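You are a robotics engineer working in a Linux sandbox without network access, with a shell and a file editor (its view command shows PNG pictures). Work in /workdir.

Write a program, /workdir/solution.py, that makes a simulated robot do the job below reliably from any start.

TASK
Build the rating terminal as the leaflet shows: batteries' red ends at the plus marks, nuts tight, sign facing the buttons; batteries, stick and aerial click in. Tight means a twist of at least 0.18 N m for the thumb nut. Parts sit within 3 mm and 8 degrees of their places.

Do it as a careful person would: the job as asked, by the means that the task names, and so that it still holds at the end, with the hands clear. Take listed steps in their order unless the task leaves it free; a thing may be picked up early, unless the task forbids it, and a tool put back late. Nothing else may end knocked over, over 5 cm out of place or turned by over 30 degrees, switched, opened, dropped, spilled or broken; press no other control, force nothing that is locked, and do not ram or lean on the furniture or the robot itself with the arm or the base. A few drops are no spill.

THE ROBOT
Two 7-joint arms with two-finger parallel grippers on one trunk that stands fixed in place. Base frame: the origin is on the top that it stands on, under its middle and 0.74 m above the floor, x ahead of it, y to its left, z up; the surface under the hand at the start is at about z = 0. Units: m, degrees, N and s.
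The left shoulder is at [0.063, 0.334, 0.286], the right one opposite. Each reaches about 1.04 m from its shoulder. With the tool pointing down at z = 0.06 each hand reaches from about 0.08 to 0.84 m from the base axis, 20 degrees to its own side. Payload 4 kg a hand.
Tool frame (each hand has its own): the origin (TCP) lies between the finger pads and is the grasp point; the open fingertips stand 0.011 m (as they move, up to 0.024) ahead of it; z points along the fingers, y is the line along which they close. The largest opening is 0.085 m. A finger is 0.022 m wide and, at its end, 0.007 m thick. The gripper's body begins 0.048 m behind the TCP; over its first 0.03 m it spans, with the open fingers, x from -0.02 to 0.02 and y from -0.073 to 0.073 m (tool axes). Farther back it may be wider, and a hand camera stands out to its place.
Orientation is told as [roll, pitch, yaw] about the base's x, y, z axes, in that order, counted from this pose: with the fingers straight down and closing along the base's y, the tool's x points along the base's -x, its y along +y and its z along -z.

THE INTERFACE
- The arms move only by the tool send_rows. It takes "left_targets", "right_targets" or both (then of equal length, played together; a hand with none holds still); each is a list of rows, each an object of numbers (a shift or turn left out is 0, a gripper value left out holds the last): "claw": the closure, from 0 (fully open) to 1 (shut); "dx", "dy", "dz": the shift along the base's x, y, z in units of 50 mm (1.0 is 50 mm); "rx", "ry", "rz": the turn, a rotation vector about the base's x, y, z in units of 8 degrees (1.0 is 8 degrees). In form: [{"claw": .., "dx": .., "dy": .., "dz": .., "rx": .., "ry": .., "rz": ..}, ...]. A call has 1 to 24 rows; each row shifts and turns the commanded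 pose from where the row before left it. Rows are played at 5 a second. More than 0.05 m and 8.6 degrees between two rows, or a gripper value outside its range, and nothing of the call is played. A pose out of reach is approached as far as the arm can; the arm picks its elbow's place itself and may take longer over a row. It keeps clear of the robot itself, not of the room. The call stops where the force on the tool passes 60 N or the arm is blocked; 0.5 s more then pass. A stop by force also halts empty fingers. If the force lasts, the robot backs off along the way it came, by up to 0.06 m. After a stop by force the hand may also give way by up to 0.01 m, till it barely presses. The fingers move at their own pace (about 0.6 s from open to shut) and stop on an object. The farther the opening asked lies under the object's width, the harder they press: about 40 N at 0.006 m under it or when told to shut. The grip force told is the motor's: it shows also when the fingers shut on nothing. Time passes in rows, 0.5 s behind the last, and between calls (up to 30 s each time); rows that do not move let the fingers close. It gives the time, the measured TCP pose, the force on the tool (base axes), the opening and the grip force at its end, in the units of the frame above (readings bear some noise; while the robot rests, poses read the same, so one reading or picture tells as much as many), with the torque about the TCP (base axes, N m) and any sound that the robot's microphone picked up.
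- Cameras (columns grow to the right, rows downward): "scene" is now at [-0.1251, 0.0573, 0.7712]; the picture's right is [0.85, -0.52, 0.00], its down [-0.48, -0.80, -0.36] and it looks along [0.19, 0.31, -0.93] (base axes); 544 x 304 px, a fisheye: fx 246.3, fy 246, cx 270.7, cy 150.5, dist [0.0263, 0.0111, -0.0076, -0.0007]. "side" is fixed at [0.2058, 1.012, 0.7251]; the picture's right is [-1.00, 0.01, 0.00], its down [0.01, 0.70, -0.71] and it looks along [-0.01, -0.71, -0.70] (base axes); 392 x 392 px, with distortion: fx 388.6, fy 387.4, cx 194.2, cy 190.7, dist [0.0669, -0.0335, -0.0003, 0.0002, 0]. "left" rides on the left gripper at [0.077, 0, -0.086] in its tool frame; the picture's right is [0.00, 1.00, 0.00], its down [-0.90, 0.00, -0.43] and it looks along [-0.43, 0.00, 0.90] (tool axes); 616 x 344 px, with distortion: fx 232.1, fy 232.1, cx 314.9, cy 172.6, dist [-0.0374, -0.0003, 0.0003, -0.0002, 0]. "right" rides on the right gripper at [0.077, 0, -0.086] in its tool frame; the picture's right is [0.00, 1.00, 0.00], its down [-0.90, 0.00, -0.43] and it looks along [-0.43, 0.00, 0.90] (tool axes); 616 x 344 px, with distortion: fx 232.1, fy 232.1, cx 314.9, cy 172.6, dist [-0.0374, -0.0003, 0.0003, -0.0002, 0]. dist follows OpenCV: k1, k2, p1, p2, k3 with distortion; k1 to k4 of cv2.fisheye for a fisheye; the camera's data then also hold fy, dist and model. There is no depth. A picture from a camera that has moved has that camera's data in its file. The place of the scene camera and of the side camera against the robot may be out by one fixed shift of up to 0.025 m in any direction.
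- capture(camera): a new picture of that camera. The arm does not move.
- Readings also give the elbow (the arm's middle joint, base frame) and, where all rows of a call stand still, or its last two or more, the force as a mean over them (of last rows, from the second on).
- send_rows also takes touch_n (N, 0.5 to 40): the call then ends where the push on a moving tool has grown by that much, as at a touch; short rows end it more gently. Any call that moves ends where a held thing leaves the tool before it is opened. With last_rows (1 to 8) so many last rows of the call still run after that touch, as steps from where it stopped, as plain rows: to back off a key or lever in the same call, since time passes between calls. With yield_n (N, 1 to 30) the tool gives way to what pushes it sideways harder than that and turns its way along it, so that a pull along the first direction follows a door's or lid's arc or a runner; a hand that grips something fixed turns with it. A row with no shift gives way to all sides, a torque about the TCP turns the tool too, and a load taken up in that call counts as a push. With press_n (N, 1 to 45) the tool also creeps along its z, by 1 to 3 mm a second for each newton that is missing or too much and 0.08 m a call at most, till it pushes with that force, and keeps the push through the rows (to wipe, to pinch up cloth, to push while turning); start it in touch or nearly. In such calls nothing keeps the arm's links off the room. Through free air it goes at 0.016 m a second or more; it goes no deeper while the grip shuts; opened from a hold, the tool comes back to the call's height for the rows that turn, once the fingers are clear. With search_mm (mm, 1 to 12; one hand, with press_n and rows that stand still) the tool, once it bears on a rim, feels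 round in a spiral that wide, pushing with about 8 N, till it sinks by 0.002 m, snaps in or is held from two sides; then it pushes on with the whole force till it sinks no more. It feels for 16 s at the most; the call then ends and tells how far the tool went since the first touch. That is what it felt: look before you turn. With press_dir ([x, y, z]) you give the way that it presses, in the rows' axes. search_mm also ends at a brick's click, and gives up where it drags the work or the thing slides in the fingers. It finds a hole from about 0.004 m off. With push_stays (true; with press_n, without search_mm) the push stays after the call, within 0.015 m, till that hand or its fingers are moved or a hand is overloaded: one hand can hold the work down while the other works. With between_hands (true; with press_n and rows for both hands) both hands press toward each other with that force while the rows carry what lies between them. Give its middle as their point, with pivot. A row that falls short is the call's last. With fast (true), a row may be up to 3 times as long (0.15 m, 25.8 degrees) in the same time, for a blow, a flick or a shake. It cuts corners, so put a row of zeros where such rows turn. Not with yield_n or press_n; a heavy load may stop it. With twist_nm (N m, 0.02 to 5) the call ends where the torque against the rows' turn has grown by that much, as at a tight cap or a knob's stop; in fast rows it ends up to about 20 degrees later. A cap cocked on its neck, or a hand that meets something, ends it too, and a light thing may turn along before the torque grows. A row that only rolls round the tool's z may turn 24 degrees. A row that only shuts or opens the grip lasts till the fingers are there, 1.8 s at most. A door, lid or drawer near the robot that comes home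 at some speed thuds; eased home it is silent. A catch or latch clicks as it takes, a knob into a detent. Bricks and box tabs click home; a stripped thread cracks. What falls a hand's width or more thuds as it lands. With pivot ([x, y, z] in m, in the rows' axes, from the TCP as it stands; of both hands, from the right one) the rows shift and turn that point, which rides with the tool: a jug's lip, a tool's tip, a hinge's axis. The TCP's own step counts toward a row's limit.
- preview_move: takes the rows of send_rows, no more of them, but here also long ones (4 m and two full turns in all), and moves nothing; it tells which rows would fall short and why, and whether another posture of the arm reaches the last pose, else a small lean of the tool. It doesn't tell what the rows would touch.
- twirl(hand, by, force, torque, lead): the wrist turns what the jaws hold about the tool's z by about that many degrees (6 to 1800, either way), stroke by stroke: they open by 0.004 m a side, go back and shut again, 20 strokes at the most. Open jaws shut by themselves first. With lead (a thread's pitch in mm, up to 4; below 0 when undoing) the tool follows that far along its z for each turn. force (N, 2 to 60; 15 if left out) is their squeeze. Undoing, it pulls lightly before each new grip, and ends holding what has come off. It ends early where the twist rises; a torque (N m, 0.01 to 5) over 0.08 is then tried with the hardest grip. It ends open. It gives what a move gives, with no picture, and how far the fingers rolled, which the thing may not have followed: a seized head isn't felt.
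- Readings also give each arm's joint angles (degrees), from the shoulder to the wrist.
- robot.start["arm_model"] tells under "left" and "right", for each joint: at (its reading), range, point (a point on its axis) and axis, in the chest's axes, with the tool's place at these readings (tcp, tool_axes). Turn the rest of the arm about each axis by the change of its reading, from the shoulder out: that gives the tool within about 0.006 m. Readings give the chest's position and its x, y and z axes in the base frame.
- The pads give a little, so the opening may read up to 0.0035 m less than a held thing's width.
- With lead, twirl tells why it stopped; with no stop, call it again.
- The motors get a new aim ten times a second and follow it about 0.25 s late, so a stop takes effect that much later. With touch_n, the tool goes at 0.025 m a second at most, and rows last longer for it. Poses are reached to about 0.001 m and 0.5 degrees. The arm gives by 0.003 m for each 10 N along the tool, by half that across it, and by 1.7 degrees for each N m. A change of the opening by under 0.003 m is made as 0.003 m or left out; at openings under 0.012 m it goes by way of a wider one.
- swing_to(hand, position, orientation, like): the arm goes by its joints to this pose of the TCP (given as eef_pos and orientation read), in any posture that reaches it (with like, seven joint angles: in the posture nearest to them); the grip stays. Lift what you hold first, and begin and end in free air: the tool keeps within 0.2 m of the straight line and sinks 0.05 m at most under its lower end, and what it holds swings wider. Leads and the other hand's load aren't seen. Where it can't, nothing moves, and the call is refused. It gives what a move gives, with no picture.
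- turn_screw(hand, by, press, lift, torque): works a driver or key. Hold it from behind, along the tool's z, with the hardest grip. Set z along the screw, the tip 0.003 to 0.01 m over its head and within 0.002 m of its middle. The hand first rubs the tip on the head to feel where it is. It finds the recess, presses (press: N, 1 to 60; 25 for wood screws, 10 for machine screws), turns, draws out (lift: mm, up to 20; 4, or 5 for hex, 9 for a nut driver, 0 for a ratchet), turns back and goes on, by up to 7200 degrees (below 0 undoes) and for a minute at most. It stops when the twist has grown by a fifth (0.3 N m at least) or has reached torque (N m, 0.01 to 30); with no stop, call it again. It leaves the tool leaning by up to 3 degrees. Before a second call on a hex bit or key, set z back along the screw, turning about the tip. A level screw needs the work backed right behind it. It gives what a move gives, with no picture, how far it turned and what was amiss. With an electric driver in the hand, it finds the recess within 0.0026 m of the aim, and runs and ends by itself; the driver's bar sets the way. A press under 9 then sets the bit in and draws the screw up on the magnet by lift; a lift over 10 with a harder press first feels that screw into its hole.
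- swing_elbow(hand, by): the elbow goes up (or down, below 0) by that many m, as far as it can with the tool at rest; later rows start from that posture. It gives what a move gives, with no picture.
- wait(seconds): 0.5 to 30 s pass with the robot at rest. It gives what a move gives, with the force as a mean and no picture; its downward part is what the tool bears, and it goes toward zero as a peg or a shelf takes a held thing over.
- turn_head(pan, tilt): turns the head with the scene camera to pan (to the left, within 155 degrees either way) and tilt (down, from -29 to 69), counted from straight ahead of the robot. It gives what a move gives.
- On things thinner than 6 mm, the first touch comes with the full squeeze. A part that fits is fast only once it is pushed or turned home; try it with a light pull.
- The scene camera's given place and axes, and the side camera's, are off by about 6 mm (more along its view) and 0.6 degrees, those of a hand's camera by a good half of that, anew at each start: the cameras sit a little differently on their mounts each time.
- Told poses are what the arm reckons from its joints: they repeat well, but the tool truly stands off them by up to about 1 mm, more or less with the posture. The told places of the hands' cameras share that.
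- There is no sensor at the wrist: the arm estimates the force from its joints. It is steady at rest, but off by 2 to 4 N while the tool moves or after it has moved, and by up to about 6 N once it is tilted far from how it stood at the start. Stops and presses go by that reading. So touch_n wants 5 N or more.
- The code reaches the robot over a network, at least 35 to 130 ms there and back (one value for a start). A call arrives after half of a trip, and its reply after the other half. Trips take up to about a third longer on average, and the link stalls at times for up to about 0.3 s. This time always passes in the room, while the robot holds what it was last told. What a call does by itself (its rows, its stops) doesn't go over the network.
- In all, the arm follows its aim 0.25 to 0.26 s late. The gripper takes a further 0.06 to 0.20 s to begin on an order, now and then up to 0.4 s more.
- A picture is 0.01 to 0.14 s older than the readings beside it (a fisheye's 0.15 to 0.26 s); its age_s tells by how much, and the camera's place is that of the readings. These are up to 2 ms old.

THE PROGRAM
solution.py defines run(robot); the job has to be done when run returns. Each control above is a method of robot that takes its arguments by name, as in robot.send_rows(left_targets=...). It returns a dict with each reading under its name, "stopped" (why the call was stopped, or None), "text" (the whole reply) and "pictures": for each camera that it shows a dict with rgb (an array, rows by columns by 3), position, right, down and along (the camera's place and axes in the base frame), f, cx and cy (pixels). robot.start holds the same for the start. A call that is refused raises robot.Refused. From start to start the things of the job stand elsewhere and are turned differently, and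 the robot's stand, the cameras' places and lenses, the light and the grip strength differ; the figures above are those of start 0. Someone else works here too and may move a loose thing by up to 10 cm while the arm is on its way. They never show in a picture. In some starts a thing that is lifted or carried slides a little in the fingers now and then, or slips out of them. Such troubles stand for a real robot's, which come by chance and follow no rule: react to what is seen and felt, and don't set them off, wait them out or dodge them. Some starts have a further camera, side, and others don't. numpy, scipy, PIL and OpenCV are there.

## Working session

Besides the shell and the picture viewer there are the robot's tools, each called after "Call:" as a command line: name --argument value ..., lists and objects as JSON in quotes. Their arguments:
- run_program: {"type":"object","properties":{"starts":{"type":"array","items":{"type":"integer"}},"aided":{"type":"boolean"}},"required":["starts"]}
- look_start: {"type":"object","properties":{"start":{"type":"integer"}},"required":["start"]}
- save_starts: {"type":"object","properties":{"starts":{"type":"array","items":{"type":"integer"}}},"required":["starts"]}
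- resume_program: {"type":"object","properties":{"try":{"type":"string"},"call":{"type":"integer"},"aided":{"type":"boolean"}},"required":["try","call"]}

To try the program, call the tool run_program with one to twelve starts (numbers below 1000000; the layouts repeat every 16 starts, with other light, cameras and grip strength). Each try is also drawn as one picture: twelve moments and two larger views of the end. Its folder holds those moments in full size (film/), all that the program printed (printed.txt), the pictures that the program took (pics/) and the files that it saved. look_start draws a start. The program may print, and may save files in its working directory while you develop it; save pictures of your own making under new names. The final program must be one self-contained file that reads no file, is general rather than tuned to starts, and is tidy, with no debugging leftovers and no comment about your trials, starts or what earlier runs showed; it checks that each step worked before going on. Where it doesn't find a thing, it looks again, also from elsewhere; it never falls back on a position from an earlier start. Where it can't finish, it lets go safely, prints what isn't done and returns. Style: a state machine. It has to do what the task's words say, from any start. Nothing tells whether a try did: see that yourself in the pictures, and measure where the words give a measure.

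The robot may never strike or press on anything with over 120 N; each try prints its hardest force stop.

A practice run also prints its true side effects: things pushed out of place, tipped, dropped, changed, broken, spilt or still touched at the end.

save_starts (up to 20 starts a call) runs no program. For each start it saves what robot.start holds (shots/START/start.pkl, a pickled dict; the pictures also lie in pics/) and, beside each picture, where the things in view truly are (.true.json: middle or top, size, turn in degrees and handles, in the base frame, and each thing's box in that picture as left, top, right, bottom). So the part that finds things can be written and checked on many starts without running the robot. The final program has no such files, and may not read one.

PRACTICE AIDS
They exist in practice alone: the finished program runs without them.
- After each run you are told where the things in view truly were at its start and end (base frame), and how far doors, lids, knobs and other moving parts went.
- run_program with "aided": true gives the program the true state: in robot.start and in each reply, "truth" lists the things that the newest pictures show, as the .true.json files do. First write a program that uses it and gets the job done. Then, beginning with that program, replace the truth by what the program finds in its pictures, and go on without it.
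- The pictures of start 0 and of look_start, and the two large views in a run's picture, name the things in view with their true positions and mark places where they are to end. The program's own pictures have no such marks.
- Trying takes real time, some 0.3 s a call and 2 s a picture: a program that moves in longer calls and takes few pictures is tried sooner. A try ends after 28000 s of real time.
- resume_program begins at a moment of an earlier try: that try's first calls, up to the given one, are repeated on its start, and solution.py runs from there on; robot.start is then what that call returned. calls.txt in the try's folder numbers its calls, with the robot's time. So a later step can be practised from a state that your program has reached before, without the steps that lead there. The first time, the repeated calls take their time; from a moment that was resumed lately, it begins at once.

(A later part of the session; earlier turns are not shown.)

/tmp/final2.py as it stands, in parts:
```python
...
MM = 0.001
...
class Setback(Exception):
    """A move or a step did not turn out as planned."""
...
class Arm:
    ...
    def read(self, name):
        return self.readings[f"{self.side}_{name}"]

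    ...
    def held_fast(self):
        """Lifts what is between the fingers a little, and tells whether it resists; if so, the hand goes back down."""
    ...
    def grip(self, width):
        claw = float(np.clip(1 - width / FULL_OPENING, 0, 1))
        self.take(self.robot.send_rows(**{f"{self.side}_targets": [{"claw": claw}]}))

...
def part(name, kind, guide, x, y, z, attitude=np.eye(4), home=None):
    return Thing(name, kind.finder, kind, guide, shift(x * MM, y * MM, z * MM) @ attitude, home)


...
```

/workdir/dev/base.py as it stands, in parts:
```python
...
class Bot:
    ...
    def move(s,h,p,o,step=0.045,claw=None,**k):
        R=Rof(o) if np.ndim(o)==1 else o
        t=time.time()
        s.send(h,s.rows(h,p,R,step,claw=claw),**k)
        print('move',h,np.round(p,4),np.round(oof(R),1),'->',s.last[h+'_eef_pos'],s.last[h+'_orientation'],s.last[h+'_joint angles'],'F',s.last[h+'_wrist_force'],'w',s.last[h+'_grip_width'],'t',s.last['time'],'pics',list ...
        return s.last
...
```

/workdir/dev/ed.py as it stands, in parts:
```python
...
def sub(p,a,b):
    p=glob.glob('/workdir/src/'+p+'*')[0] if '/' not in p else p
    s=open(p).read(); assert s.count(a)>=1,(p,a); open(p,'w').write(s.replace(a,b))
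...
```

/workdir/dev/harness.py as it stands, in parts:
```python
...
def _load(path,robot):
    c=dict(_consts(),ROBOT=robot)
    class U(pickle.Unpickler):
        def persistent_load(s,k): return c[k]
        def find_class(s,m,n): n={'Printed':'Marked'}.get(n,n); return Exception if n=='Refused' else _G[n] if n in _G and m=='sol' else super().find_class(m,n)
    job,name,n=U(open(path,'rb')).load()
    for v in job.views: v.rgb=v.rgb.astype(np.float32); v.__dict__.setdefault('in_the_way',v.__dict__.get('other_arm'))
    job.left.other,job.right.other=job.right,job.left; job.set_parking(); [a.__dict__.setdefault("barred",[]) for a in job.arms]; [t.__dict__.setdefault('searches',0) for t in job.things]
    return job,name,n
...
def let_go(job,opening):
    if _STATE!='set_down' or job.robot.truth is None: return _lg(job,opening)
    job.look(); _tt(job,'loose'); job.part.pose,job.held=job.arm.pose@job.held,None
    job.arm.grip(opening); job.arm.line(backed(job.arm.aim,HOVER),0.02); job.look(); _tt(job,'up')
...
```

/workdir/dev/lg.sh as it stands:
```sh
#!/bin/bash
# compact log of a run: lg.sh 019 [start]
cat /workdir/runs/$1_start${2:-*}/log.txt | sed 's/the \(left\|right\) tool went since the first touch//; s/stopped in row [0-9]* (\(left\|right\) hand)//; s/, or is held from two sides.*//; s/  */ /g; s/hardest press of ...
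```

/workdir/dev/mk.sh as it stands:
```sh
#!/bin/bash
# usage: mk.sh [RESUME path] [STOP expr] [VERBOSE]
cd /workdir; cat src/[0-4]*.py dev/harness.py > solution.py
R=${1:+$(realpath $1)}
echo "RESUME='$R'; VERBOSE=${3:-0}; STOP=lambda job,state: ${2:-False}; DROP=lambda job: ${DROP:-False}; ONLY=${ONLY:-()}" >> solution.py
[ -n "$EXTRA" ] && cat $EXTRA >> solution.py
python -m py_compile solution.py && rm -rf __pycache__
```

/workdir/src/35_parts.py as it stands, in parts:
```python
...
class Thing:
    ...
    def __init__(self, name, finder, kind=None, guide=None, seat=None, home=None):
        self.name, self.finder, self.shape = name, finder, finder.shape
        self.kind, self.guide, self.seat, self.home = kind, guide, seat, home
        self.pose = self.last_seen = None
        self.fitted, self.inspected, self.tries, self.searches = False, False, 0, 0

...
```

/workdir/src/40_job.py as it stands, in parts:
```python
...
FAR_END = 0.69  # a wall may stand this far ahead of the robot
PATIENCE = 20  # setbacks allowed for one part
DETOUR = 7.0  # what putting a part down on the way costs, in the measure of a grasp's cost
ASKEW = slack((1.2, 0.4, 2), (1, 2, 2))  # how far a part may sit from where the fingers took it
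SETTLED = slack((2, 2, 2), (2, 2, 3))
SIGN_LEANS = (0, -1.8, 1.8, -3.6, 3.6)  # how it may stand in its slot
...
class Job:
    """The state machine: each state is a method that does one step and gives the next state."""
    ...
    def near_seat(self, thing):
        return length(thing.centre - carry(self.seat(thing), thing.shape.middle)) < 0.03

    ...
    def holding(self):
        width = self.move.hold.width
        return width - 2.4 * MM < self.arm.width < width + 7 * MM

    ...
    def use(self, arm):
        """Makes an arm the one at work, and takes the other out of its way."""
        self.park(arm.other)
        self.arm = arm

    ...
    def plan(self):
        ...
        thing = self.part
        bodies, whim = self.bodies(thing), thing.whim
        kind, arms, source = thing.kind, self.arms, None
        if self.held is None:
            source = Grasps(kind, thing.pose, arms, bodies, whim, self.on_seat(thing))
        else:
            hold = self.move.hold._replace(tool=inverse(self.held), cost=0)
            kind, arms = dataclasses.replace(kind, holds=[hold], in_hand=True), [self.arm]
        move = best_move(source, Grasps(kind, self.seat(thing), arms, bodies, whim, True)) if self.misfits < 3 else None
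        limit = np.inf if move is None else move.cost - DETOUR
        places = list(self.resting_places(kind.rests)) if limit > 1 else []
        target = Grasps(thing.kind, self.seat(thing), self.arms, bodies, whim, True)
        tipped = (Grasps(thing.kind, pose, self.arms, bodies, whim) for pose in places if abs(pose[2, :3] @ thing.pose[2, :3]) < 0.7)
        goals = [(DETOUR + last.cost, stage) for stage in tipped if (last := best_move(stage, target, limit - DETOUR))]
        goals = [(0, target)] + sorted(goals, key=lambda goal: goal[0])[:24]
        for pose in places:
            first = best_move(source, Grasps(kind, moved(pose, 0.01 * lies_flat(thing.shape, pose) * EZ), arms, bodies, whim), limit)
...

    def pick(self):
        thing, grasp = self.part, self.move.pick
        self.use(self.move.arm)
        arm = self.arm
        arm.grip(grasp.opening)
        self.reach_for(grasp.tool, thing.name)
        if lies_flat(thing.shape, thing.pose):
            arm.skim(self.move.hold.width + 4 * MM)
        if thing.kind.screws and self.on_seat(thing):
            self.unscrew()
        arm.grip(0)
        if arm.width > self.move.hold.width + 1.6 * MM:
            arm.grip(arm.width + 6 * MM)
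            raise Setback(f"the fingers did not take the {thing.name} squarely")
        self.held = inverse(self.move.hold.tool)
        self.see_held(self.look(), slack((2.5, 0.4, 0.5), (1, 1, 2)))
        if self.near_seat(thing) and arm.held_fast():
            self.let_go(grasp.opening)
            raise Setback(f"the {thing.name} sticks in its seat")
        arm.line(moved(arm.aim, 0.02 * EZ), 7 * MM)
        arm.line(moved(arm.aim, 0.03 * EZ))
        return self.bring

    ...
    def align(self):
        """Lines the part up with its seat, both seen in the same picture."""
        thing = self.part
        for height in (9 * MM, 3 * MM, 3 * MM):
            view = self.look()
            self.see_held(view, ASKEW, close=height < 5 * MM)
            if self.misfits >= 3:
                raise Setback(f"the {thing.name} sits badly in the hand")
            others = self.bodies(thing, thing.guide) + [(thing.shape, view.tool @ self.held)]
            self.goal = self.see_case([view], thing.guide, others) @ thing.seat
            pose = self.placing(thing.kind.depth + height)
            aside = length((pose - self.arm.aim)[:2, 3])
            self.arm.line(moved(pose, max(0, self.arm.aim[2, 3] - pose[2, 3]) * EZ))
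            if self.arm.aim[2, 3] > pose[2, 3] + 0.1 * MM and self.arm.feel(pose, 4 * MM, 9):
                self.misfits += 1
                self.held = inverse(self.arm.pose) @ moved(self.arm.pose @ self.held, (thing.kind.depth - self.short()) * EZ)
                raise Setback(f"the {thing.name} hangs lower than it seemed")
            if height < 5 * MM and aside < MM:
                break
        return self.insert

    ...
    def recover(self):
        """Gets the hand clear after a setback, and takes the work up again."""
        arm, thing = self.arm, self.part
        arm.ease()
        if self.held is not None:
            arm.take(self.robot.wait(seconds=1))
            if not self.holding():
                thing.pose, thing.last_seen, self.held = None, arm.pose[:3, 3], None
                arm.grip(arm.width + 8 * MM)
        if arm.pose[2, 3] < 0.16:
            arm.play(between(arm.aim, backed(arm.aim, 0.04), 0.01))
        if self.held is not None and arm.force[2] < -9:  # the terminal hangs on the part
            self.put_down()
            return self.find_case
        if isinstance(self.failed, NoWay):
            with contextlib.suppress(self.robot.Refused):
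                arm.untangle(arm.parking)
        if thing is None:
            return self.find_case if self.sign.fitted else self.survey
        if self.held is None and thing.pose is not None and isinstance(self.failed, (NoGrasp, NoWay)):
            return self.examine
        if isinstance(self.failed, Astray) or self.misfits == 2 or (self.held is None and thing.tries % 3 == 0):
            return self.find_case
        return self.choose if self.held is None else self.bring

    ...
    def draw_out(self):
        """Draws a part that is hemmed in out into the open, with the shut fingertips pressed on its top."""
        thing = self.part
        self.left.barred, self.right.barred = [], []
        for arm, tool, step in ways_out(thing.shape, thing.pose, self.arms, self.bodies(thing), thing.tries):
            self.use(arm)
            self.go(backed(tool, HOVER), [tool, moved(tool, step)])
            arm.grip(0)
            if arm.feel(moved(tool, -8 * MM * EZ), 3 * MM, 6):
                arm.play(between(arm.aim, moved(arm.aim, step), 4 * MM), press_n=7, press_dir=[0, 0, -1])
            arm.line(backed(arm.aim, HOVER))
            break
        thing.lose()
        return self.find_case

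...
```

View /tmp/t.png

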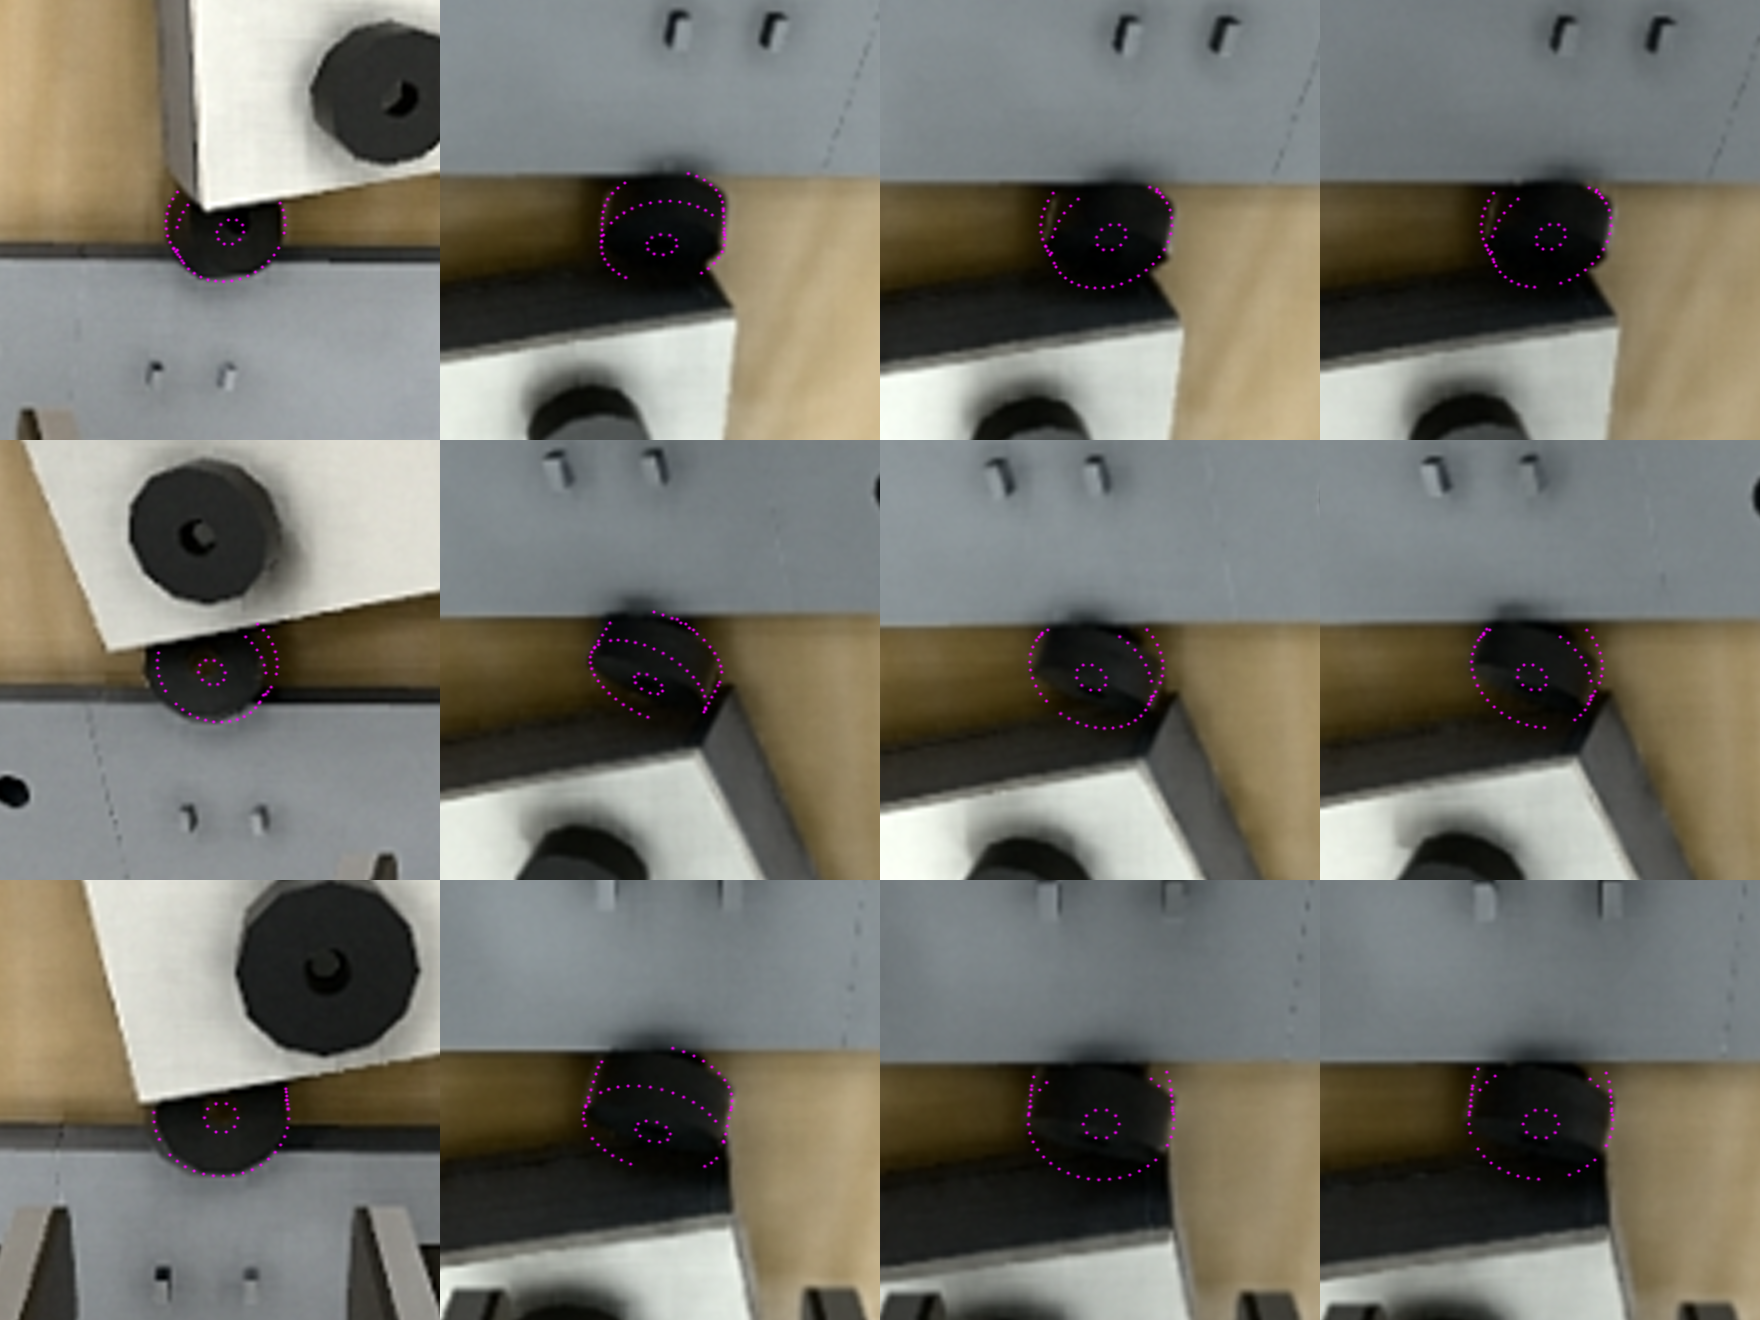

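```bash
cd /workdir; sed -n '/^class Small/,/^def stick_plug/p' src/25_finding.py
```

```text
class Small:
    """How a small painted thing is found.

    rests are the ways it can lie: (axis, degrees about it, how usual that is, mm that it sinks into a hole).
    A pose that is hinted at counts as more than usual, by the factor trust.
    """

    def __init__(self, shape, rests, trust=1.15):
        self.shape, self.trust = shape, trust
        self.ways = [(turn(EZ, yaw) @ turn(axis, degrees), usual, sum(sunk) * MM) for axis, degrees, usual, *sunk in rests
                     for yaw in ([0] if shape.round.all() and degrees % 180 == 0 else range(0, 360, 15))]

    def traced(self, evidence, pose):
        """The pose shifted to where the views have its edges, and how well they match there."""
        shifts = np.array([(x, y, 0) for x in range(-6, 7) for y in range(-6, 7) if x * x + y * y < 40]) * 1.1 * MM
        matches = [Edges(view, self.shape, pose, evidence.known + view.hiding) for view in evidence.views]
        support = sum(edges.support(pose, shifts) for edges in matches) / (sum(edges.weights.sum() for edges in matches) + 10)
        return moved(pose, shifts[support.argmax()]), support.max()

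    def guesses(self, evidence, spot):
        """The ways of lying near a spot that the views back best, by its paint or by its edges, and how usual they are."""
        ways = [(resting(self.shape, attitude, spot, z - sunk), usual) for z in levels(evidence.known, spot)
                for attitude, usual, sunk in self.ways if z >= sunk]
        poses, usual = (np.array(column) for column in zip(*ways))
        for step, share in ((6 * MM, 0.3), (4 * MM, 0.45), (2 * MM, 0.6)):
            tried = np.array([shift(x * step, y * step, 0) for x in (-1, 0, 1) for y in (-1, 0, 1)])[None] @ poses[:, None]
            scores = evidence.backing(self.shape, tried.reshape(-1, 4, 4))[1].reshape(len(poses), -1)
            if scores.max() <= 0:
                return []
            keep = scores.max(1) > share * scores.max()
            poses, usual = tried[keep, scores.argmax(1)[keep]], usual[keep]
        painted = scores.max(1)[keep] * usual
        traced, supports = zip(*(self.traced(evidence, pose) for pose in poses))
        return ([(traced[k], usual[k]) for k in np.argsort(-usual * supports)[:8]]
                + [(poses[k], usual[k]) for k in {*np.argsort(-painted)[:3], np.lexsort((painted, usual))[-1]}])

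    def credit(self, evidence, pose):
        """What else speaks for a pose, as a factor."""
        return 1

    def confirm(self, evidence, guesses):
        """The best of the guesses, refined by its edges but not sunk into the table, and its merit (0 to 1)."""
        def judged(usual, T, quality):
            inner = carry(T, (self.shape.corners + self.shape.middle) / 2)
            if np.mean(np.min([shape.gap(carry(inverse(pose), inner)) for shape, pose in known], 0) < -1.5 * MM) > 0.35:
                return Finding(-np.inf, 0, usual, T)
            share, pixels = evidence.cover(self.shape, T)
            return Finding(usual * pixels * (0.5 + quality) * self.credit(evidence, T), (quality + share) / 2, usual, T)

        views, known = evidence.views, evidence.known
        found = [judged(usual, *fit(views, self.shape, T, known, slack((4, 4, 0.8), (1.5, 1.5, 8)), (4, 3, 3, 2, 2, 1.5)))
                 for T, usual in guesses if views and evidence.backing(self.shape, T[None])[0][0] > -0.2]
        for _, _, usual, T in sorted(found, key=lambda finding: -finding.score)[:2]:
            found.append(judged(usual, *refit(views, self.shape, T, known, slack((2, 2, 0.5), (1, 1, 8)))))
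            found.append(judged(0.88 * usual, *fit(views, self.shape, T, known, slack(4, 12), (5, 4, 4, 3, 3, 3, 2, 2, 1.5))))
        if not found:
            return None, 0
        best = max(found, key=lambda finding: finding.score)
        return moved(best.pose, max(0, -carry(best.pose, self.shape.corners)[:, 2].min()) * EZ), best.merit

    def at(self, evidence, spot, *more):
        evidence = evidence.around(spot)
        hinted = [(pose, self.trust) for pose in evidence.hints if length(carry(pose, self.shape.middle) - spot) < 1.5 * self.shape.reach]
        return self.confirm(evidence, self.guesses(evidence, spot) + hinted + list(more))

    def near(self, evidence, pose):
        """Its pose if it is about where it was, else None."""
        pose, merit = self.at(evidence, carry(pose, self.shape.tinted[-1][1].mean(0)), (pose, 0.93))
        return pose if merit > 0.45 else None

    def spots(self, evidence, where):
        """The places within the mask that show its paint, the likeliest first."""
        tone, points = self.shape.tinted[-1][:2]
        thinnest, middling, _ = np.sort(np.ptp(points, axis=0))
        size = int(np.clip(0.7 * min(middling, 3 * thinnest) / CELL, 2, 5))
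        heights = (0.007, 0.02, 0.033, 0.046)
        plans = np.array([cv2.blur(plan - ~where, (size, size)) * (1 + cv2.GaussianBlur(plan.clip(0), (0, 0), 0.3 * middling / CELL))
                          for plan in (evidence.plan(tone, z, where) for z in heights)])
        for _ in range(6):
            k, i, j = np.unravel_index(plans.argmax(), plans.shape)
            if plans[k, i, j] > 0:
                yield GRID[i, j] + heights[k] * EZ
            plans[:, max(i - 4, 0):i + 5, max(j - 4, 0):j + 5] = -1

    def find(self, evidence, where):
        """Its pose if it lies within the mask, else None."""
        pose, best = None, 0.35
        for spot in self.spots(evidence, where):
            T, merit = self.at(evidence, spot)
            if merit > best:
                pose, best = T, merit
            if best > 0.6:
                break
        return pose


class Marked(Small):
    """How a flat block is found: of the four poses that have the same outline, the one that has its marks where they show.

    marks(evidence, pose) tells how well they do so.
    """

    def __init__(self, shape, rests, marks):
        super().__init__(shape, rests)
        self.marks = marks

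    def look_alikes(self, pose):
        middle = frame(None, self.shape.solids[-1].middle)
        return [pose] + [pose @ middle @ turn(axis, 180) @ inverse(middle) for axis in (EZ, EY, EX)]

    def credit(self, evidence, pose):
        return 1 + 0.1 * max(self.marks(evidence, T) for T in self.look_alikes(pose))

    def levelled(self, pose):
        """The pose put exactly flat on the table, if it is nearly so."""
        up = max((side * pose[:3, k] for side in SIDES for k in range(3)), key=lambda axis: axis[2])
        if angle(up, EZ) > 4 or carry(pose, self.shape.corners)[:, 2].min() > 2 * MM:
            return pose
        attitude = from_twist(np.r_[0, 0, 0, np.cross(up, EZ)]) @ frame(pose[:3, :3])
        return resting(self.shape, attitude, carry(pose, self.shape.solids[-1].middle), 0)

    def righted(self, evidence, pose):
        poses = self.look_alikes(pose)
        return poses[np.argmax([self.marks(evidence, T) - 0.1 * rank - 0.2 * (T[2, 2] < pose[2, 2] - 1)
                                for rank, T in enumerate(poses)])]

    def confirm(self, evidence, guesses):
        pose, merit = super().confirm(evidence, guesses)
        return pose if pose is None else self.levelled(self.righted(evidence, pose)), merit

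    def near(self, evidence, pose):
        found = super().near(evidence, pose)
        return found if found is None else self.righted(evidence, min(self.look_alikes(found), key=lambda T: apart(T, pose)[1]))


def sign_print(evidence, T):
    """How well (-2 to 2) the views show the sign's yellow stars and its white words on the blue; 0 if none shows its face."""
    total = 0
    for heights, palest_blue in ((range(58, 70, 2), -0.16), (range(29, 48, 3), -0.36)):
        points, votes = carry(T, np.array([[(x, -2.1, z) for x in range(-26, 27, 2)] for z in heights]) * MM), []
        for view, (seen, _) in zip(evidence.views, evidence.ballots(points, "blue")):
            if seen.mean() > 0.5 and seen.any(1).all() and unit(points.mean((0, 1)) - view.eye) @ T[:3, 1] > 0.25:
                red, _, blue = np.moveaxis(view.sample(view.project(points)), -1, 0)
                paleness = np.percentile(np.where(seen, (red - blue) / (blue + 10), -1), 80, axis=1).max()
                votes.append(np.clip(5 * (paleness - palest_blue), -1, 1))
        total += sum(votes) / (len(votes) + 0.1)
    return total


def stick_plug(evidence, T):
```

```bash
cd /workdir; cp -r src /tmp/src_bak18; cat dev/ed.py; python - <<'E'
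exec(open('dev/ed.py').read())
sub('35',"self.fitted, self.inspected, self.tries, self.searches = False, False, 0, 0","self.fitted, self.inspected, self.tries, self.searches, self.misses = False, False, 0, 0, 0")
sub('40','''    def pick(self):
        thing, grasp = self.part, self.move.pick
        self.use(self.move.arm)
''','''    def pick(self):
        """Grips and lifts the part. One that keeps coming askew is lifted as it is, to be put down in the open."""
        thing, grasp = self.part, self.move.pick
        thing.misses += 1
        self.use(self.move.arm)
''')
sub('40','''        if arm.width > self.move.hold.width + 1.6 * MM:
            arm.grip(arm.width + 6 * MM)
''','''        askew = arm.width > self.move.hold.width + 1.6 * MM
        if askew and (thing.misses < 2 or not self.holding()):
            arm.grip(arm.width + 6 * MM)
''')
sub('40','''        if self.near_seat(thing) and arm.held_fast():
            self.let_go(grasp.opening)
            raise Setback(f"the {thing.name} sticks in its seat")
''','''        if (askew or self.near_seat(thing)) and arm.held_fast():
            self.let_go(grasp.opening)
            raise Setback(f"the {thing.name} is stuck")
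        thing.misses, self.misfits = 0, MISFITS if askew else self.misfits
''')
sub('40','''PATIENCE = 20  # setbacks allowed for one part
''','''PATIENCE = 20  # setbacks allowed for one part
MISFITS = 3  # a part that has not gone in this often is put down and taken afresh
MISSES = 4  # a part that the fingers have missed this often is drawn to another spot
''')
sub('40',"if self.misfits < 3 else None","if self.misfits < MISFITS else None")
sub('40',"if self.misfits >= 3:","if self.misfits >= MISFITS:")
sub('40','''        if self.held is None and thing.pose is not None and isinstance(self.failed, (NoGrasp, NoWay)):
            return self.examine
''','''        if self.held is None and thing.pose is not None:
            if thing.misses >= MISSES and not self.near_seat(thing):
                return self.draw_out
            if isinstance(self.failed, (NoGrasp, NoWay)):
                return self.examine
''')
sub('40','''        self.left.barred, self.right.barred = [], []
''','''        self.left.barred, self.right.barred, thing.misses = [], [], 0
''')
s=open('dev/harness.py').read()
s=s.replace("[t.__dict__.setdefault('searches',0) for t in job.things]","[t.__dict__.setdefault(k,0) for t in job.things for k in ('searches','misses')]")
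open('dev/harness.py','w').write(s)
E
awk 'length>140' src/*.py; bash dev/mk.sh keep/s150.pkl "job.parts[11].fitted or job.parts[11].tries>12"
```

```text
import glob
def sub(p,a,b):
    p=glob.glob('/workdir/src/'+p+'*')[0] if '/' not in p else p
    s=open(p).read(); assert s.count(a)>=1,(p,a); open(p,'w').write(s.replace(a,b))
def cut(p,a,b,new=''):
    f=glob.glob('/workdir/src/'+p+'*')[0]; s=open(f).read(); i=s.index(a); j=s.index(b,i); open(f,'w').write(s[:i]+new+s[j:])
```

Call:
resume_program --try "057_start150" --call 636 --aided true

```text
start 150: the program ran to its end; ended at 1410 s after 165 calls; force stops 0; side effects: none; picture: runs/060_start150/film.png
truly, at the start (base frame, m): terminal case middle [0.302, 0.067, 0.022], turned 101.0 degrees; switch board middle [0.449, 0.421, 0.02], turned -79.0 degrees; face plate middle [0.267, 0.409, 0.024], turned 180.0 degrees; one-star button middle [0.215, -0.275, 0.02], turned -90.0 degrees; two-star button middle [0.137, 0.014, 0.015], turned -168.0 degrees; three-star button middle [0.046, -0.171, 0.015], turned 70.0 degrees; four-star button middle [0.176, -0.173, 0.015], turned -146.0 degrees; five-star button middle [0.107, -0.162, 0.015], turned -179.0 degrees; counter sign middle [0.38, -0.225, 0.05], turned -90.0 degrees; battery middle [0.3, -0.217, 0.019], turned 179.0 degrees; battery middle [0.316, -0.394, 0.007], turned 1.0 degrees; battery middle [0.444, -0.234, 0.007], turned -124.0 degrees; thumb nut middle [0.271, -0.12, 0.019], turned -106.0 degrees; thumb nut middle [0.315, -0.279, 0.019], turned 136.0 degrees; memory stick middle [0.37, -0.135, 0.025], turned -90.0 degrees; aerial middle [0.37, -0.315, 0.052], turned -90.0 degrees
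truly, at the end (base frame, m): terminal case middle [0.303, 0.067, 0.022], turned 101.0 degrees; face plate middle [0.303, 0.067, 0.04], turned 101.0 degrees; one-star button middle [0.352, -0.009, 0.032], turned -67.0 degrees; two-star button middle [0.344, 0.032, 0.032], turned -177.0 degrees; three-star button middle [0.337, 0.073, 0.032], turned 50.0 degrees; four-star button middle [0.329, 0.115, 0.032], turned 2.0 degrees; five-star button middle [0.321, 0.156, 0.032], turned -157.0 degrees; counter sign middle [0.38, -0.225, 0.05], turned -90.0 degrees; thumb nut middle [0.247, 0.171, 0.041], turned 115.0 degrees; thumb nut middle [0.289, -0.051, 0.041], turned 152.0 degrees; memory stick middle [0.369, -0.135, 0.025], turned -90.0 degrees; aerial middle [0.37, -0.315, 0.052], turned -90.0 degrees; four-star tile middle [0.237, 0.772, 0.041], turned -90.0 degrees; five-star tile middle [0.305, 0.772, 0.041], turned -90.0 degrees; five-star tile middle [0.373, 0.741, 0.041], turned 90.0 degrees; five-star tile middle [0.237, 0.834, 0.041], turned -90.0 degrees
fitted 12 time 1409.6
```

```bash
cd /workdir; W=170 bash dev/lg.sh 060 | grep -v "swing" | head -120
```

```text
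[636 t=999.9] seek thumb nut 
 !! SETBACK the thumb nut was not found
[652 t=1022.1] recover 
[653 t=1023.7] seek thumb nut 
 !! SETBACK the thumb nut was not found
 cpu 4
[696 t=1073.5] recover 
[696 t=1073.5] find_case 
 fit#702 guide q=0.98 d [0.1 0.1 0.1] [-0. 0. 0.3]
[702 t=1083.5] seek thumb nut 
 cpu 5
[708 t=1091.5] approach thumb nut 
 cpu 12
[723 t=1116.6] pick [270.47 -90.08 11.77] tip35 | thumb nut [0.5 0.1 1.2] t36 
 move right STAGE [300. 268. 7.] cost 26.3 tilt 20,45 open 38,38 [ 0.65 73.48 123.69 46.09]
 #729 1136.3 r 1  z 36.8 F [-7.0, -1.0, 5.9] w 0.0257 44.6
 fit#730 held q=0.61 d [-3.2 0.1 -0.1] [-0. 0.2 -0.2]
 fit#730 held q=0.60 d [ 0.1 -0.4 -0.2] [1.8 8.4 1.6]
 fit#734 held q=0.80 d [ 1.4 -0.1 2.9] [0. 1.1 0. ]
[737 t=1148.7] set_down 
 fit#738 held q=0.85 d [-0.1 -0.1 -0.1] [-0.1 0.3 -0.4]
 #740 1154.0 r 24 touch_n: 6 z 30.7 F [-1.1, -1.7, 2.7] w 0.0252 44.5 : TOUCH
 #741 1155.0 r 2 press_n: 5 z 30.7 F [-1.6, -2.7, 5.9] w 0.0252 44.5
 ~ loose thumb nut [-0. -0. 0.] t 0 goal [408. 184. 7.] 0 w 0.0259
 ~ up thumb nut [-0. -0. 0.] t 0 goal [408. 184. 7.] 0 w 0.0379
[746 t=1159.0] approach thumb nut 
[757 t=1166.7] pick [407.44 184.1 7.1 ] tip1 | thumb nut [ 0.6 -0.1 -0.1] t0 
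 move right seat cost 0.5 tilt 1,0 open 38,38 [ 0.54 48.01 46.21 0. ]
 #763 1176.4 r 1  z 27.5 F [-0.7, -0.9, 0.7] w 0.0247 44.3
 fit#764 held q=0.73 d [1. 0. 0.] [0.1 0.4 0. ]
 fit#767 held q=0.90 d [-0.1 -0. -0.1] [ 0.1 -0.3 -0. ]
 fit#770 held q=0.94 d [ 0. -0. 0.1] [ 0. 0.2 -0. ]
 fit#770 guide q=0.92 d [ 0.8 0.5 -0.1] [-0.2 0.1 0.2]
 #772 1184.4 r 5 touch_n: 9 z 79.4 F [-1.2, -0.9, 1.2] w 0.0247 44.8
 fit#773 guide q=0.89 d [-0. 0.3 -0.1] [-0.1 0. -0. ]
 #775 1186.3 r 2 touch_n: 9 z 73.3 F [-0.1, -1.6, 1.1] w 0.0247 45.1
[775 t=1186.3] insert short 13.2
 #776 1187.9 r 12 touch_n: 6 z 71.5 F [-0.5, -0.5, 2.3] w 0.0247 44.6 : TOUCH
 #777 1189.1 r 3 press_n: 7 z 71.5 F [-0.9, -2.2, 7.6] w 0.0247 44.5
 #778 1201.2 r 3 press_n: 10, search_mm: 3.5 z 66.8 F [0.5, -1.4, 0.8] w 0.0245 45.1 : [0.0016, -0.0015, -0.0046] : it sank and bears again
[778 t=1201.2] tighten short 6.7
0.1 0.12 #781 twirl 900 z 0.0656 fingers rolled: 870.0 strokes: 6 [88.1, 48.7, 33.5, 86.4, -31.3, 55.1, -169.7]
 #782 twirl 900 z 0.0638 fingers rolled: 720.0 strokes: 5 [89.5, 48.8, 35.3, 87.4, -32.7, 54.0, -169.2]
 #783 twirl 678 z 0.0614 fingers rolled: 574.0 strokes: 6 stopped: the twist at the wrist rose to the torque asked for [60.5, 47.1, -14.8, 85.1, 13.2, 50.1, -11.7]
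```

```bash
cd /workdir; cat > /tmp/extra.py <<'E'
_pk=Job.pick
def pick(job):
    if not getattr(job,'once',0): job.once=1; job.part.misses=1
    return _pk(job)
Job.pick=pick
E
EXTRA=/tmp/extra.py bash dev/mk.sh runs/059_start150/states/0738_pick.pkl "job.parts[11].fitted or job.parts[11].tries>12"
```

```text
(no output)
```

Call:
resume_program --try "059_start150" --call 738 --aided true

```text
start 150: the program ran to its end; ended at 1449 s after 83 calls; force stops 0; side effects: none; picture: runs/061_start150/film.png
truly, at the start (base frame, m): terminal case middle [0.302, 0.067, 0.022], turned 101.0 degrees; switch board middle [0.449, 0.421, 0.02], turned -79.0 degrees; face plate middle [0.267, 0.409, 0.024], turned 180.0 degrees; one-star button middle [0.215, -0.275, 0.02], turned -90.0 degrees; two-star button middle [0.137, 0.014, 0.015], turned -168.0 degrees; three-star button middle [0.046, -0.171, 0.015], turned 70.0 degrees; four-star button middle [0.176, -0.173, 0.015], turned -146.0 degrees; five-star button middle [0.107, -0.162, 0.015], turned -179.0 degrees; counter sign middle [0.38, -0.225, 0.05], turned -90.0 degrees; battery middle [0.3, -0.217, 0.019], turned 179.0 degrees; battery middle [0.316, -0.394, 0.007], turned 1.0 degrees; battery middle [0.444, -0.234, 0.007], turned -124.0 degrees; thumb nut middle [0.271, -0.12, 0.019], turned -106.0 degrees; thumb nut middle [0.315, -0.279, 0.019], turned 136.0 degrees; memory stick middle [0.37, -0.135, 0.025], turned -90.0 degrees; aerial middle [0.37, -0.315, 0.052], turned -90.0 degrees
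truly, at the end (base frame, m): terminal case middle [0.302, 0.067, 0.022], turned 101.0 degrees; face plate middle [0.302, 0.067, 0.04], turned 101.0 degrees; one-star button middle [0.352, -0.009, 0.032], turned -67.0 degrees; two-star button middle [0.344, 0.032, 0.032], turned -177.0 degrees; three-star button middle [0.336, 0.074, 0.032], turned 50.0 degrees; four-star button middle [0.328, 0.115, 0.032], turned 3.0 degrees; five-star button middle [0.32, 0.156, 0.032], turned -157.0 degrees; counter sign middle [0.38, -0.225, 0.05], turned -90.0 degrees; thumb nut middle [0.246, 0.171, 0.041], turned 32.0 degrees; thumb nut middle [0.288, -0.051, 0.041], turned 152.0 degrees; memory stick middle [0.37, -0.135, 0.025], turned -90.0 degrees; aerial middle [0.37, -0.315, 0.052], turned -90.0 degrees; four-star tile middle [0.237, 0.772, 0.041], turned -90.0 degrees; five-star tile middle [0.305, 0.772, 0.041], turned -90.0 degrees; five-star tile middle [0.373, 0.741, 0.041], turned 90.0 degrees; five-star tile middle [0.237, 0.834, 0.041], turned -90.0 degrees
fitted 12 time 1449.2
```

```bash
cd /workdir; W=170 bash dev/lg.sh 061 | grep -v "swing" | head -80
```

```text
[738 t=1139.7] pick [272.06 -90.35 7.04] tip0 | thumb nut [-1.1 0.3 6. ] t36 
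 move left STAGE [168. -20. 7.] cost 14.2 tilt 15,15 open 38,38 [ 0.45 46.07 -10.1 5. ]
 #746 1154.3 l 1  z 32.3 F [-4.4, -0.1, 2.3] w 0.0276 44.8
 fit#747 held q=0.21 d [-0.5 -0. -0. ] [ 0. 0.2 -0.1]
 fit#747 held q=0.27 d [0.7 0.3 0.6] [-0.1 6.7 0.7]
 fit#747 held q=0.18 d [ 0.5 -0.1 0.4] [ 1.3 0.6 -0.6]
 fit#755 held q=0.29 d [-0.2 0.2 -0.4] [ 0.1 -1.8 0.1]
 fit#755 held q=0.31 d [-0.5 0.1 -0.3] [-3. -5. 0.8]
[760 t=1172.3] set_down 
 fit#761 held q=0.19 d [ 0.2 -0.1 0.3] [-0.4 -0.1 0.3]
 fit#761 held q=0.35 d [0.9 0.5 1. ] [-5. 4.2 3. ]
 #763 1179.0 l 24 touch_n: 6 z 30.6 F [-0.4, 2.4, 5.3] w 0.0276 45.0 : TOUCH
 #764 1180.0 l 2 press_n: 5 z 30.6 F [-0.5, 2.5, 5.2] w 0.0276 45.2
 ~ loose thumb nut [-6. -2. 0.] t 0 goal [168. -20. 7.] 0 w 0.0288
 ~ up thumb nut [-6. -2. 0.] t 0 goal [168. -20. 7.] 0 w 0.0379
[769 t=1183.4] approach thumb nut 
[785 t=1203.6] pick [161.71 -21.82 7.07] tip1 | thumb nut [ 0.3 -0.2 -0.1] t0 
 move right seat cost 0.3 tilt 1,0 open 38,38 [ 0.54 48.07 -14.09 0. ]
 #793 1216.7 r 1  z 27.3 F [-1.1, -0.5, -0.2] w 0.0259 44.6
 fit#794 held q=0.94 d [ 1.5 -0. 0.1] [ 0. 0.9 -0. ]
 fit#797 held q=0.95 d [ 0. -0. 0.1] [ 0.1 0.9 -0. ]
 fit#800 held q=0.94 d [-0. 0. 0.] [ 0.1 0. -0. ]
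 fit#800 guide q=0.92 d [ 0.7 0.8 -0.1] [-0.1 0.1 0.5]
 #802 1226.9 r 5 touch_n: 9 z 79.7 F [-0.1, -0.2, 2.7] w 0.0259 45.2
 fit#803 guide q=0.87 d [ 0.2 -0.3 -0.1] [-0.1 -0. 0. ]
 #805 1228.8 r 2 touch_n: 9 z 72.7 F [-2.7, 0.3, 1.0] w 0.0259 44.7
[805 t=1228.8] insert short 12.5
 #806 1230.6 r 12 touch_n: 6 z 71.7 F [-2.0, 1.0, 0.7] w 0.0259 44.7 : TOUCH
 #807 1231.8 r 3 press_n: 7 z 71.6 F [-2.8, -1.2, 7.4] w 0.0259 44.8
 #808 1248.5 r 3 press_n: 10, search_mm: 3.5 z 67.4 F [-6.5, 2.4, 6.7] w 0.0259 45.1 : [0.0005, -0.0014, -0.0042]
[809 t=1249.3] tighten short 7.2
0.06 -0.02 0.13 #813 twirl 900 z 0.0667 fingers rolled: 860.0 strokes: 6 [90.6, 49.4, 37.8, 87.0, -34.9, 55.9, -171.4]
 #814 twirl 900 z 0.0657 fingers rolled: 720.0 strokes: 5 [90.8, 49.1, 37.3, 87.6, -34.1, 54.7, -172.1]
 #815 twirl 688 z 0.0635 fingers rolled: 576.0 strokes: 6 stopped: the twist at the wrist rose to the torque asked for [62.7, 46.4, -11.7, 85.3, 11.0, 49.9, -19.5]
```

```bash
cd /workdir; cat > /tmp/extra.py <<'E'
_pk=Job.pick
def pick(job):
    if not getattr(job,'once',0): job.once=1; job.part.misses=4; raise Setback('forced miss')
    return _pk(job)
Job.pick=pick
E
EXTRA=/tmp/extra.py bash dev/mk.sh runs/059_start150/states/0738_pick.pkl "job.parts[11].fitted or job.parts[11].tries>12"; cat dev/sheet.py; for s in 141 146; do echo; echo $s; grep -n "twirl" runs/057_start$s/calls.txt | awk '{printf "%s ",$2}'; echo; grep wait runs/057_start$s/calls.txt | awk '{printf "%s ",$2}'; tail -1 runs/057_start$s/calls.txt; done
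```

```text
import sys; A=sys.argv[:]
exec(open('/workdir/dev/st.py').read())
run=A[1]; t0,t1=float(A[2]),float(A[3])
caps=[(int(l.split()[0]),float(l.split()[1])) for l in open('runs/'+run+'/calls.txt') if 'capture' in l]
caps=[c for c in caps if t0<c[1]<t1]; print(len(caps))
if len(caps)>30: caps=[caps[int(i)] for i in np.linspace(0,len(caps)-1,30)]
ims=[]
for n,t in caps:
    f=picfile(run,n); im=cv2.resize(cv2.imread(f),None,fx=.5,fy=.5,interpolation=cv2.INTER_AREA); p=json.load(open(f[:-3]+'json'))
    cv2.putText(im,f'{n} {t:.0f}s {f.split("_")[-1][0]} z{p["position"][2]:.2f}',(3,14),0,.5,(255,0,255),1); ims.append(im)
ims+=[ims[0]*0]*(-len(ims)%5)
cv2.imwrite(A[4],np.vstack([np.hstack(ims[i:i+5]) for i in range(0,len(ims),5)]))

141
732.1 792.1 846.3 1250.5 1311.5 1365.3 
1530.0 894 1606.6 s send_rows

146
1496.1 1555.3 1622.1 1739.2 1798.8 1861.5 
1157 2030.1 s send_rows
```

Call:
resume_program --try "059_start150" --call 738 --aided true

```text
start 150: the program ran to its end; ended at 1602 s after 185 calls; force stops 0; side effects: none; picture: runs/062_start150/film.png
truly, at the start (base frame, m): terminal case middle [0.302, 0.067, 0.022], turned 101.0 degrees; switch board middle [0.449, 0.421, 0.02], turned -79.0 degrees; face plate middle [0.267, 0.409, 0.024], turned 180.0 degrees; one-star button middle [0.215, -0.275, 0.02], turned -90.0 degrees; two-star button middle [0.137, 0.014, 0.015], turned -168.0 degrees; three-star button middle [0.046, -0.171, 0.015], turned 70.0 degrees; four-star button middle [0.176, -0.173, 0.015], turned -146.0 degrees; five-star button middle [0.107, -0.162, 0.015], turned -179.0 degrees; counter sign middle [0.38, -0.225, 0.05], turned -90.0 degrees; battery middle [0.3, -0.217, 0.019], turned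 179.0 degrees; battery middle [0.316, -0.394, 0.007], turned 1.0 degrees; battery middle [0.444, -0.234, 0.007], turned -124.0 degrees; thumb nut middle [0.271, -0.12, 0.019], turned -106.0 degrees; thumb nut middle [0.315, -0.279, 0.019], turned 136.0 degrees; memory stick middle [0.37, -0.135, 0.025], turned -90.0 degrees; aerial middle [0.37, -0.315, 0.052], turned -90.0 degrees
truly, at the end (base frame, m): terminal case middle [0.303, 0.067, 0.022], turned 101.0 degrees; face plate middle [0.303, 0.068, 0.04], turned 101.0 degrees; one-star button middle [0.352, -0.009, 0.032], turned -67.0 degrees; two-star button middle [0.344, 0.032, 0.032], turned -177.0 degrees; three-star button middle [0.337, 0.074, 0.032], turned 50.0 degrees; four-star button middle [0.329, 0.115, 0.032], turned 2.0 degrees; five-star button middle [0.321, 0.156, 0.032], turned -157.0 degrees; counter sign middle [0.377, -0.225, 0.049], turned -89.0 degrees; thumb nut middle [0.246, 0.171, 0.041], turned 39.0 degrees; thumb nut middle [0.289, -0.051, 0.041], turned 152.0 degrees; memory stick middle [0.367, -0.135, 0.025], turned -89.0 degrees; aerial middle [0.369, -0.315, 0.052], turned -89.0 degrees; four-star tile middle [0.237, 0.772, 0.041], turned -90.0 degrees; five-star tile middle [0.305, 0.772, 0.041], turned -90.0 degrees; five-star tile middle [0.373, 0.741, 0.041], turned 90.0 degrees; five-star tile middle [0.237, 0.834, 0.041], turned -90.0 degrees
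fitted 12 time 1601.6
```

```bash
cd /workdir; W=150 bash dev/lg.sh 062 | grep -v "swing\|fit#" | head -60
```

```text
[738 t=1139.7] pick [272.06 -90.35 7.04] tip0 | thumb nut [-1.1 0.3 6. ] t36 
 move left STAGE [168. -20. 7.] cost 14.2 tilt 15,15 open 38,38 [ 0.45 46.07 -10.1 5. ]
 !! SETBACK forced miss
[738 t=1139.7] recover 
[739 t=1141.8] draw_out 
[739 t=1141.8] find_case 
[745 t=1149.0] seek thumb nut 
 !! SETBACK the thumb nut was not found
[759 t=1168.0] recover 
[760 t=1169.7] seek thumb nut 
 !! SETBACK the thumb nut was not found
[795 t=1204.8] recover 
[795 t=1204.8] seek thumb nut 
[801 t=1213.4] approach thumb nut 
 !! SETBACK no grasp takes the thumb nut further
[801 t=1213.4] recover 
[802 t=1220.2] examine 
 cpu 6
[808 t=1227.6] approach thumb nut 
 cpu 34
[839 t=1285.8] pick [271.23 -91.07 9.29] tip20 | thumb nut [-0.2 1.1 3.7] t36 
 move left seat cost 20.1 tilt 20,0 open 38,38 [ 0.26 15.48 -68.56 0. ]
 #845 1312.0 l 1  z 34.1 F [-4.1, 0.8, 7.7] w 0.0259 44.7
[855 t=1330.3] set_down 
 #858 1335.4 l 24 touch_n: 6 z 30.4 F [-0.2, 0.9, 3.9] w 0.0257 44.7 : TOUCH
 #859 1336.3 l 2 press_n: 5 z 30.3 F [-0.2, 1.2, 6.4] w 0.0257 45.2
 ~ loose thumb nut [ 1. -1. 0.] t 0 goal [168. -20. 7.] 0 w 0.0264
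 ~ up thumb nut [ 1. -1. 0.] t 0 goal [168. -20. 7.] 0 w 0.0372
[864 t=1339.8] approach thumb nut 
[879 t=1359.4] pick [168.38 -21. 7.08] tip1 | thumb nut [ 0.6 -0. -0.1] t0 
 move right seat cost 1.3 tilt 1,0 open 38,38 [ 0.54 48.4 -73.86 0. ]
 #887 1374.6 r 1  z 29.0 F [-0.4, 0.7, 0.7] w 0.0259 45.0
 #896 1382.7 r 5 touch_n: 9 z 81.2 F [1.0, -0.9, -0.1] w 0.024 44.5
 #899 1384.9 r 2 touch_n: 9 z 76.0 F [-0.5, -2.9, 0.9] w 0.024 45.1
[901 t=1385.8] insert short 13.2
 #902 1387.6 r 12 touch_n: 6 z 72.7 F [0.2, -1.9, 1.4] w 0.024 44.7 : TOUCH
 #903 1388.8 r 3 press_n: 7 z 72.7 F [-0.2, -3.4, 6.5] w 0.024 44.4
 #904 1401.6 r 3 press_n: 10, search_mm: 3.5 z 68.6 F [-0.4, -1.3, 0.4] w 0.024 44.8 : [0.0007, -0.0034, -0.0041] : it sank and bears again
[904 t=1401.6] tighten short 5.4
0.23 0.31 #907 twirl 900 z 0.0661 fingers rolled: 900.0 strokes: 6 [86.4, 47.7, 29.9, 86.5, -27.9, 53.6, -141.2]
 #908 twirl 900 z 0.0641 fingers rolled: 750.0 strokes: 5 [90.5, 48.7, 36.2, 88.3, -33.4, 53.3, -167.3]
 #909 twirl 618 z 0.0623 fingers rolled: 513.0 strokes: 5 stopped: the twist at the wrist rose to the torque asked for [81.5, 45.9, 20.2, 87.8, -19.0,
```

```bash
cd /workdir; python dev/sheet.py 057_start141 880 1230 /tmp/t.png; python dev/sheet.py 057_start146 170 1400 /tmp/t2.png
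```

```text
34
172
```

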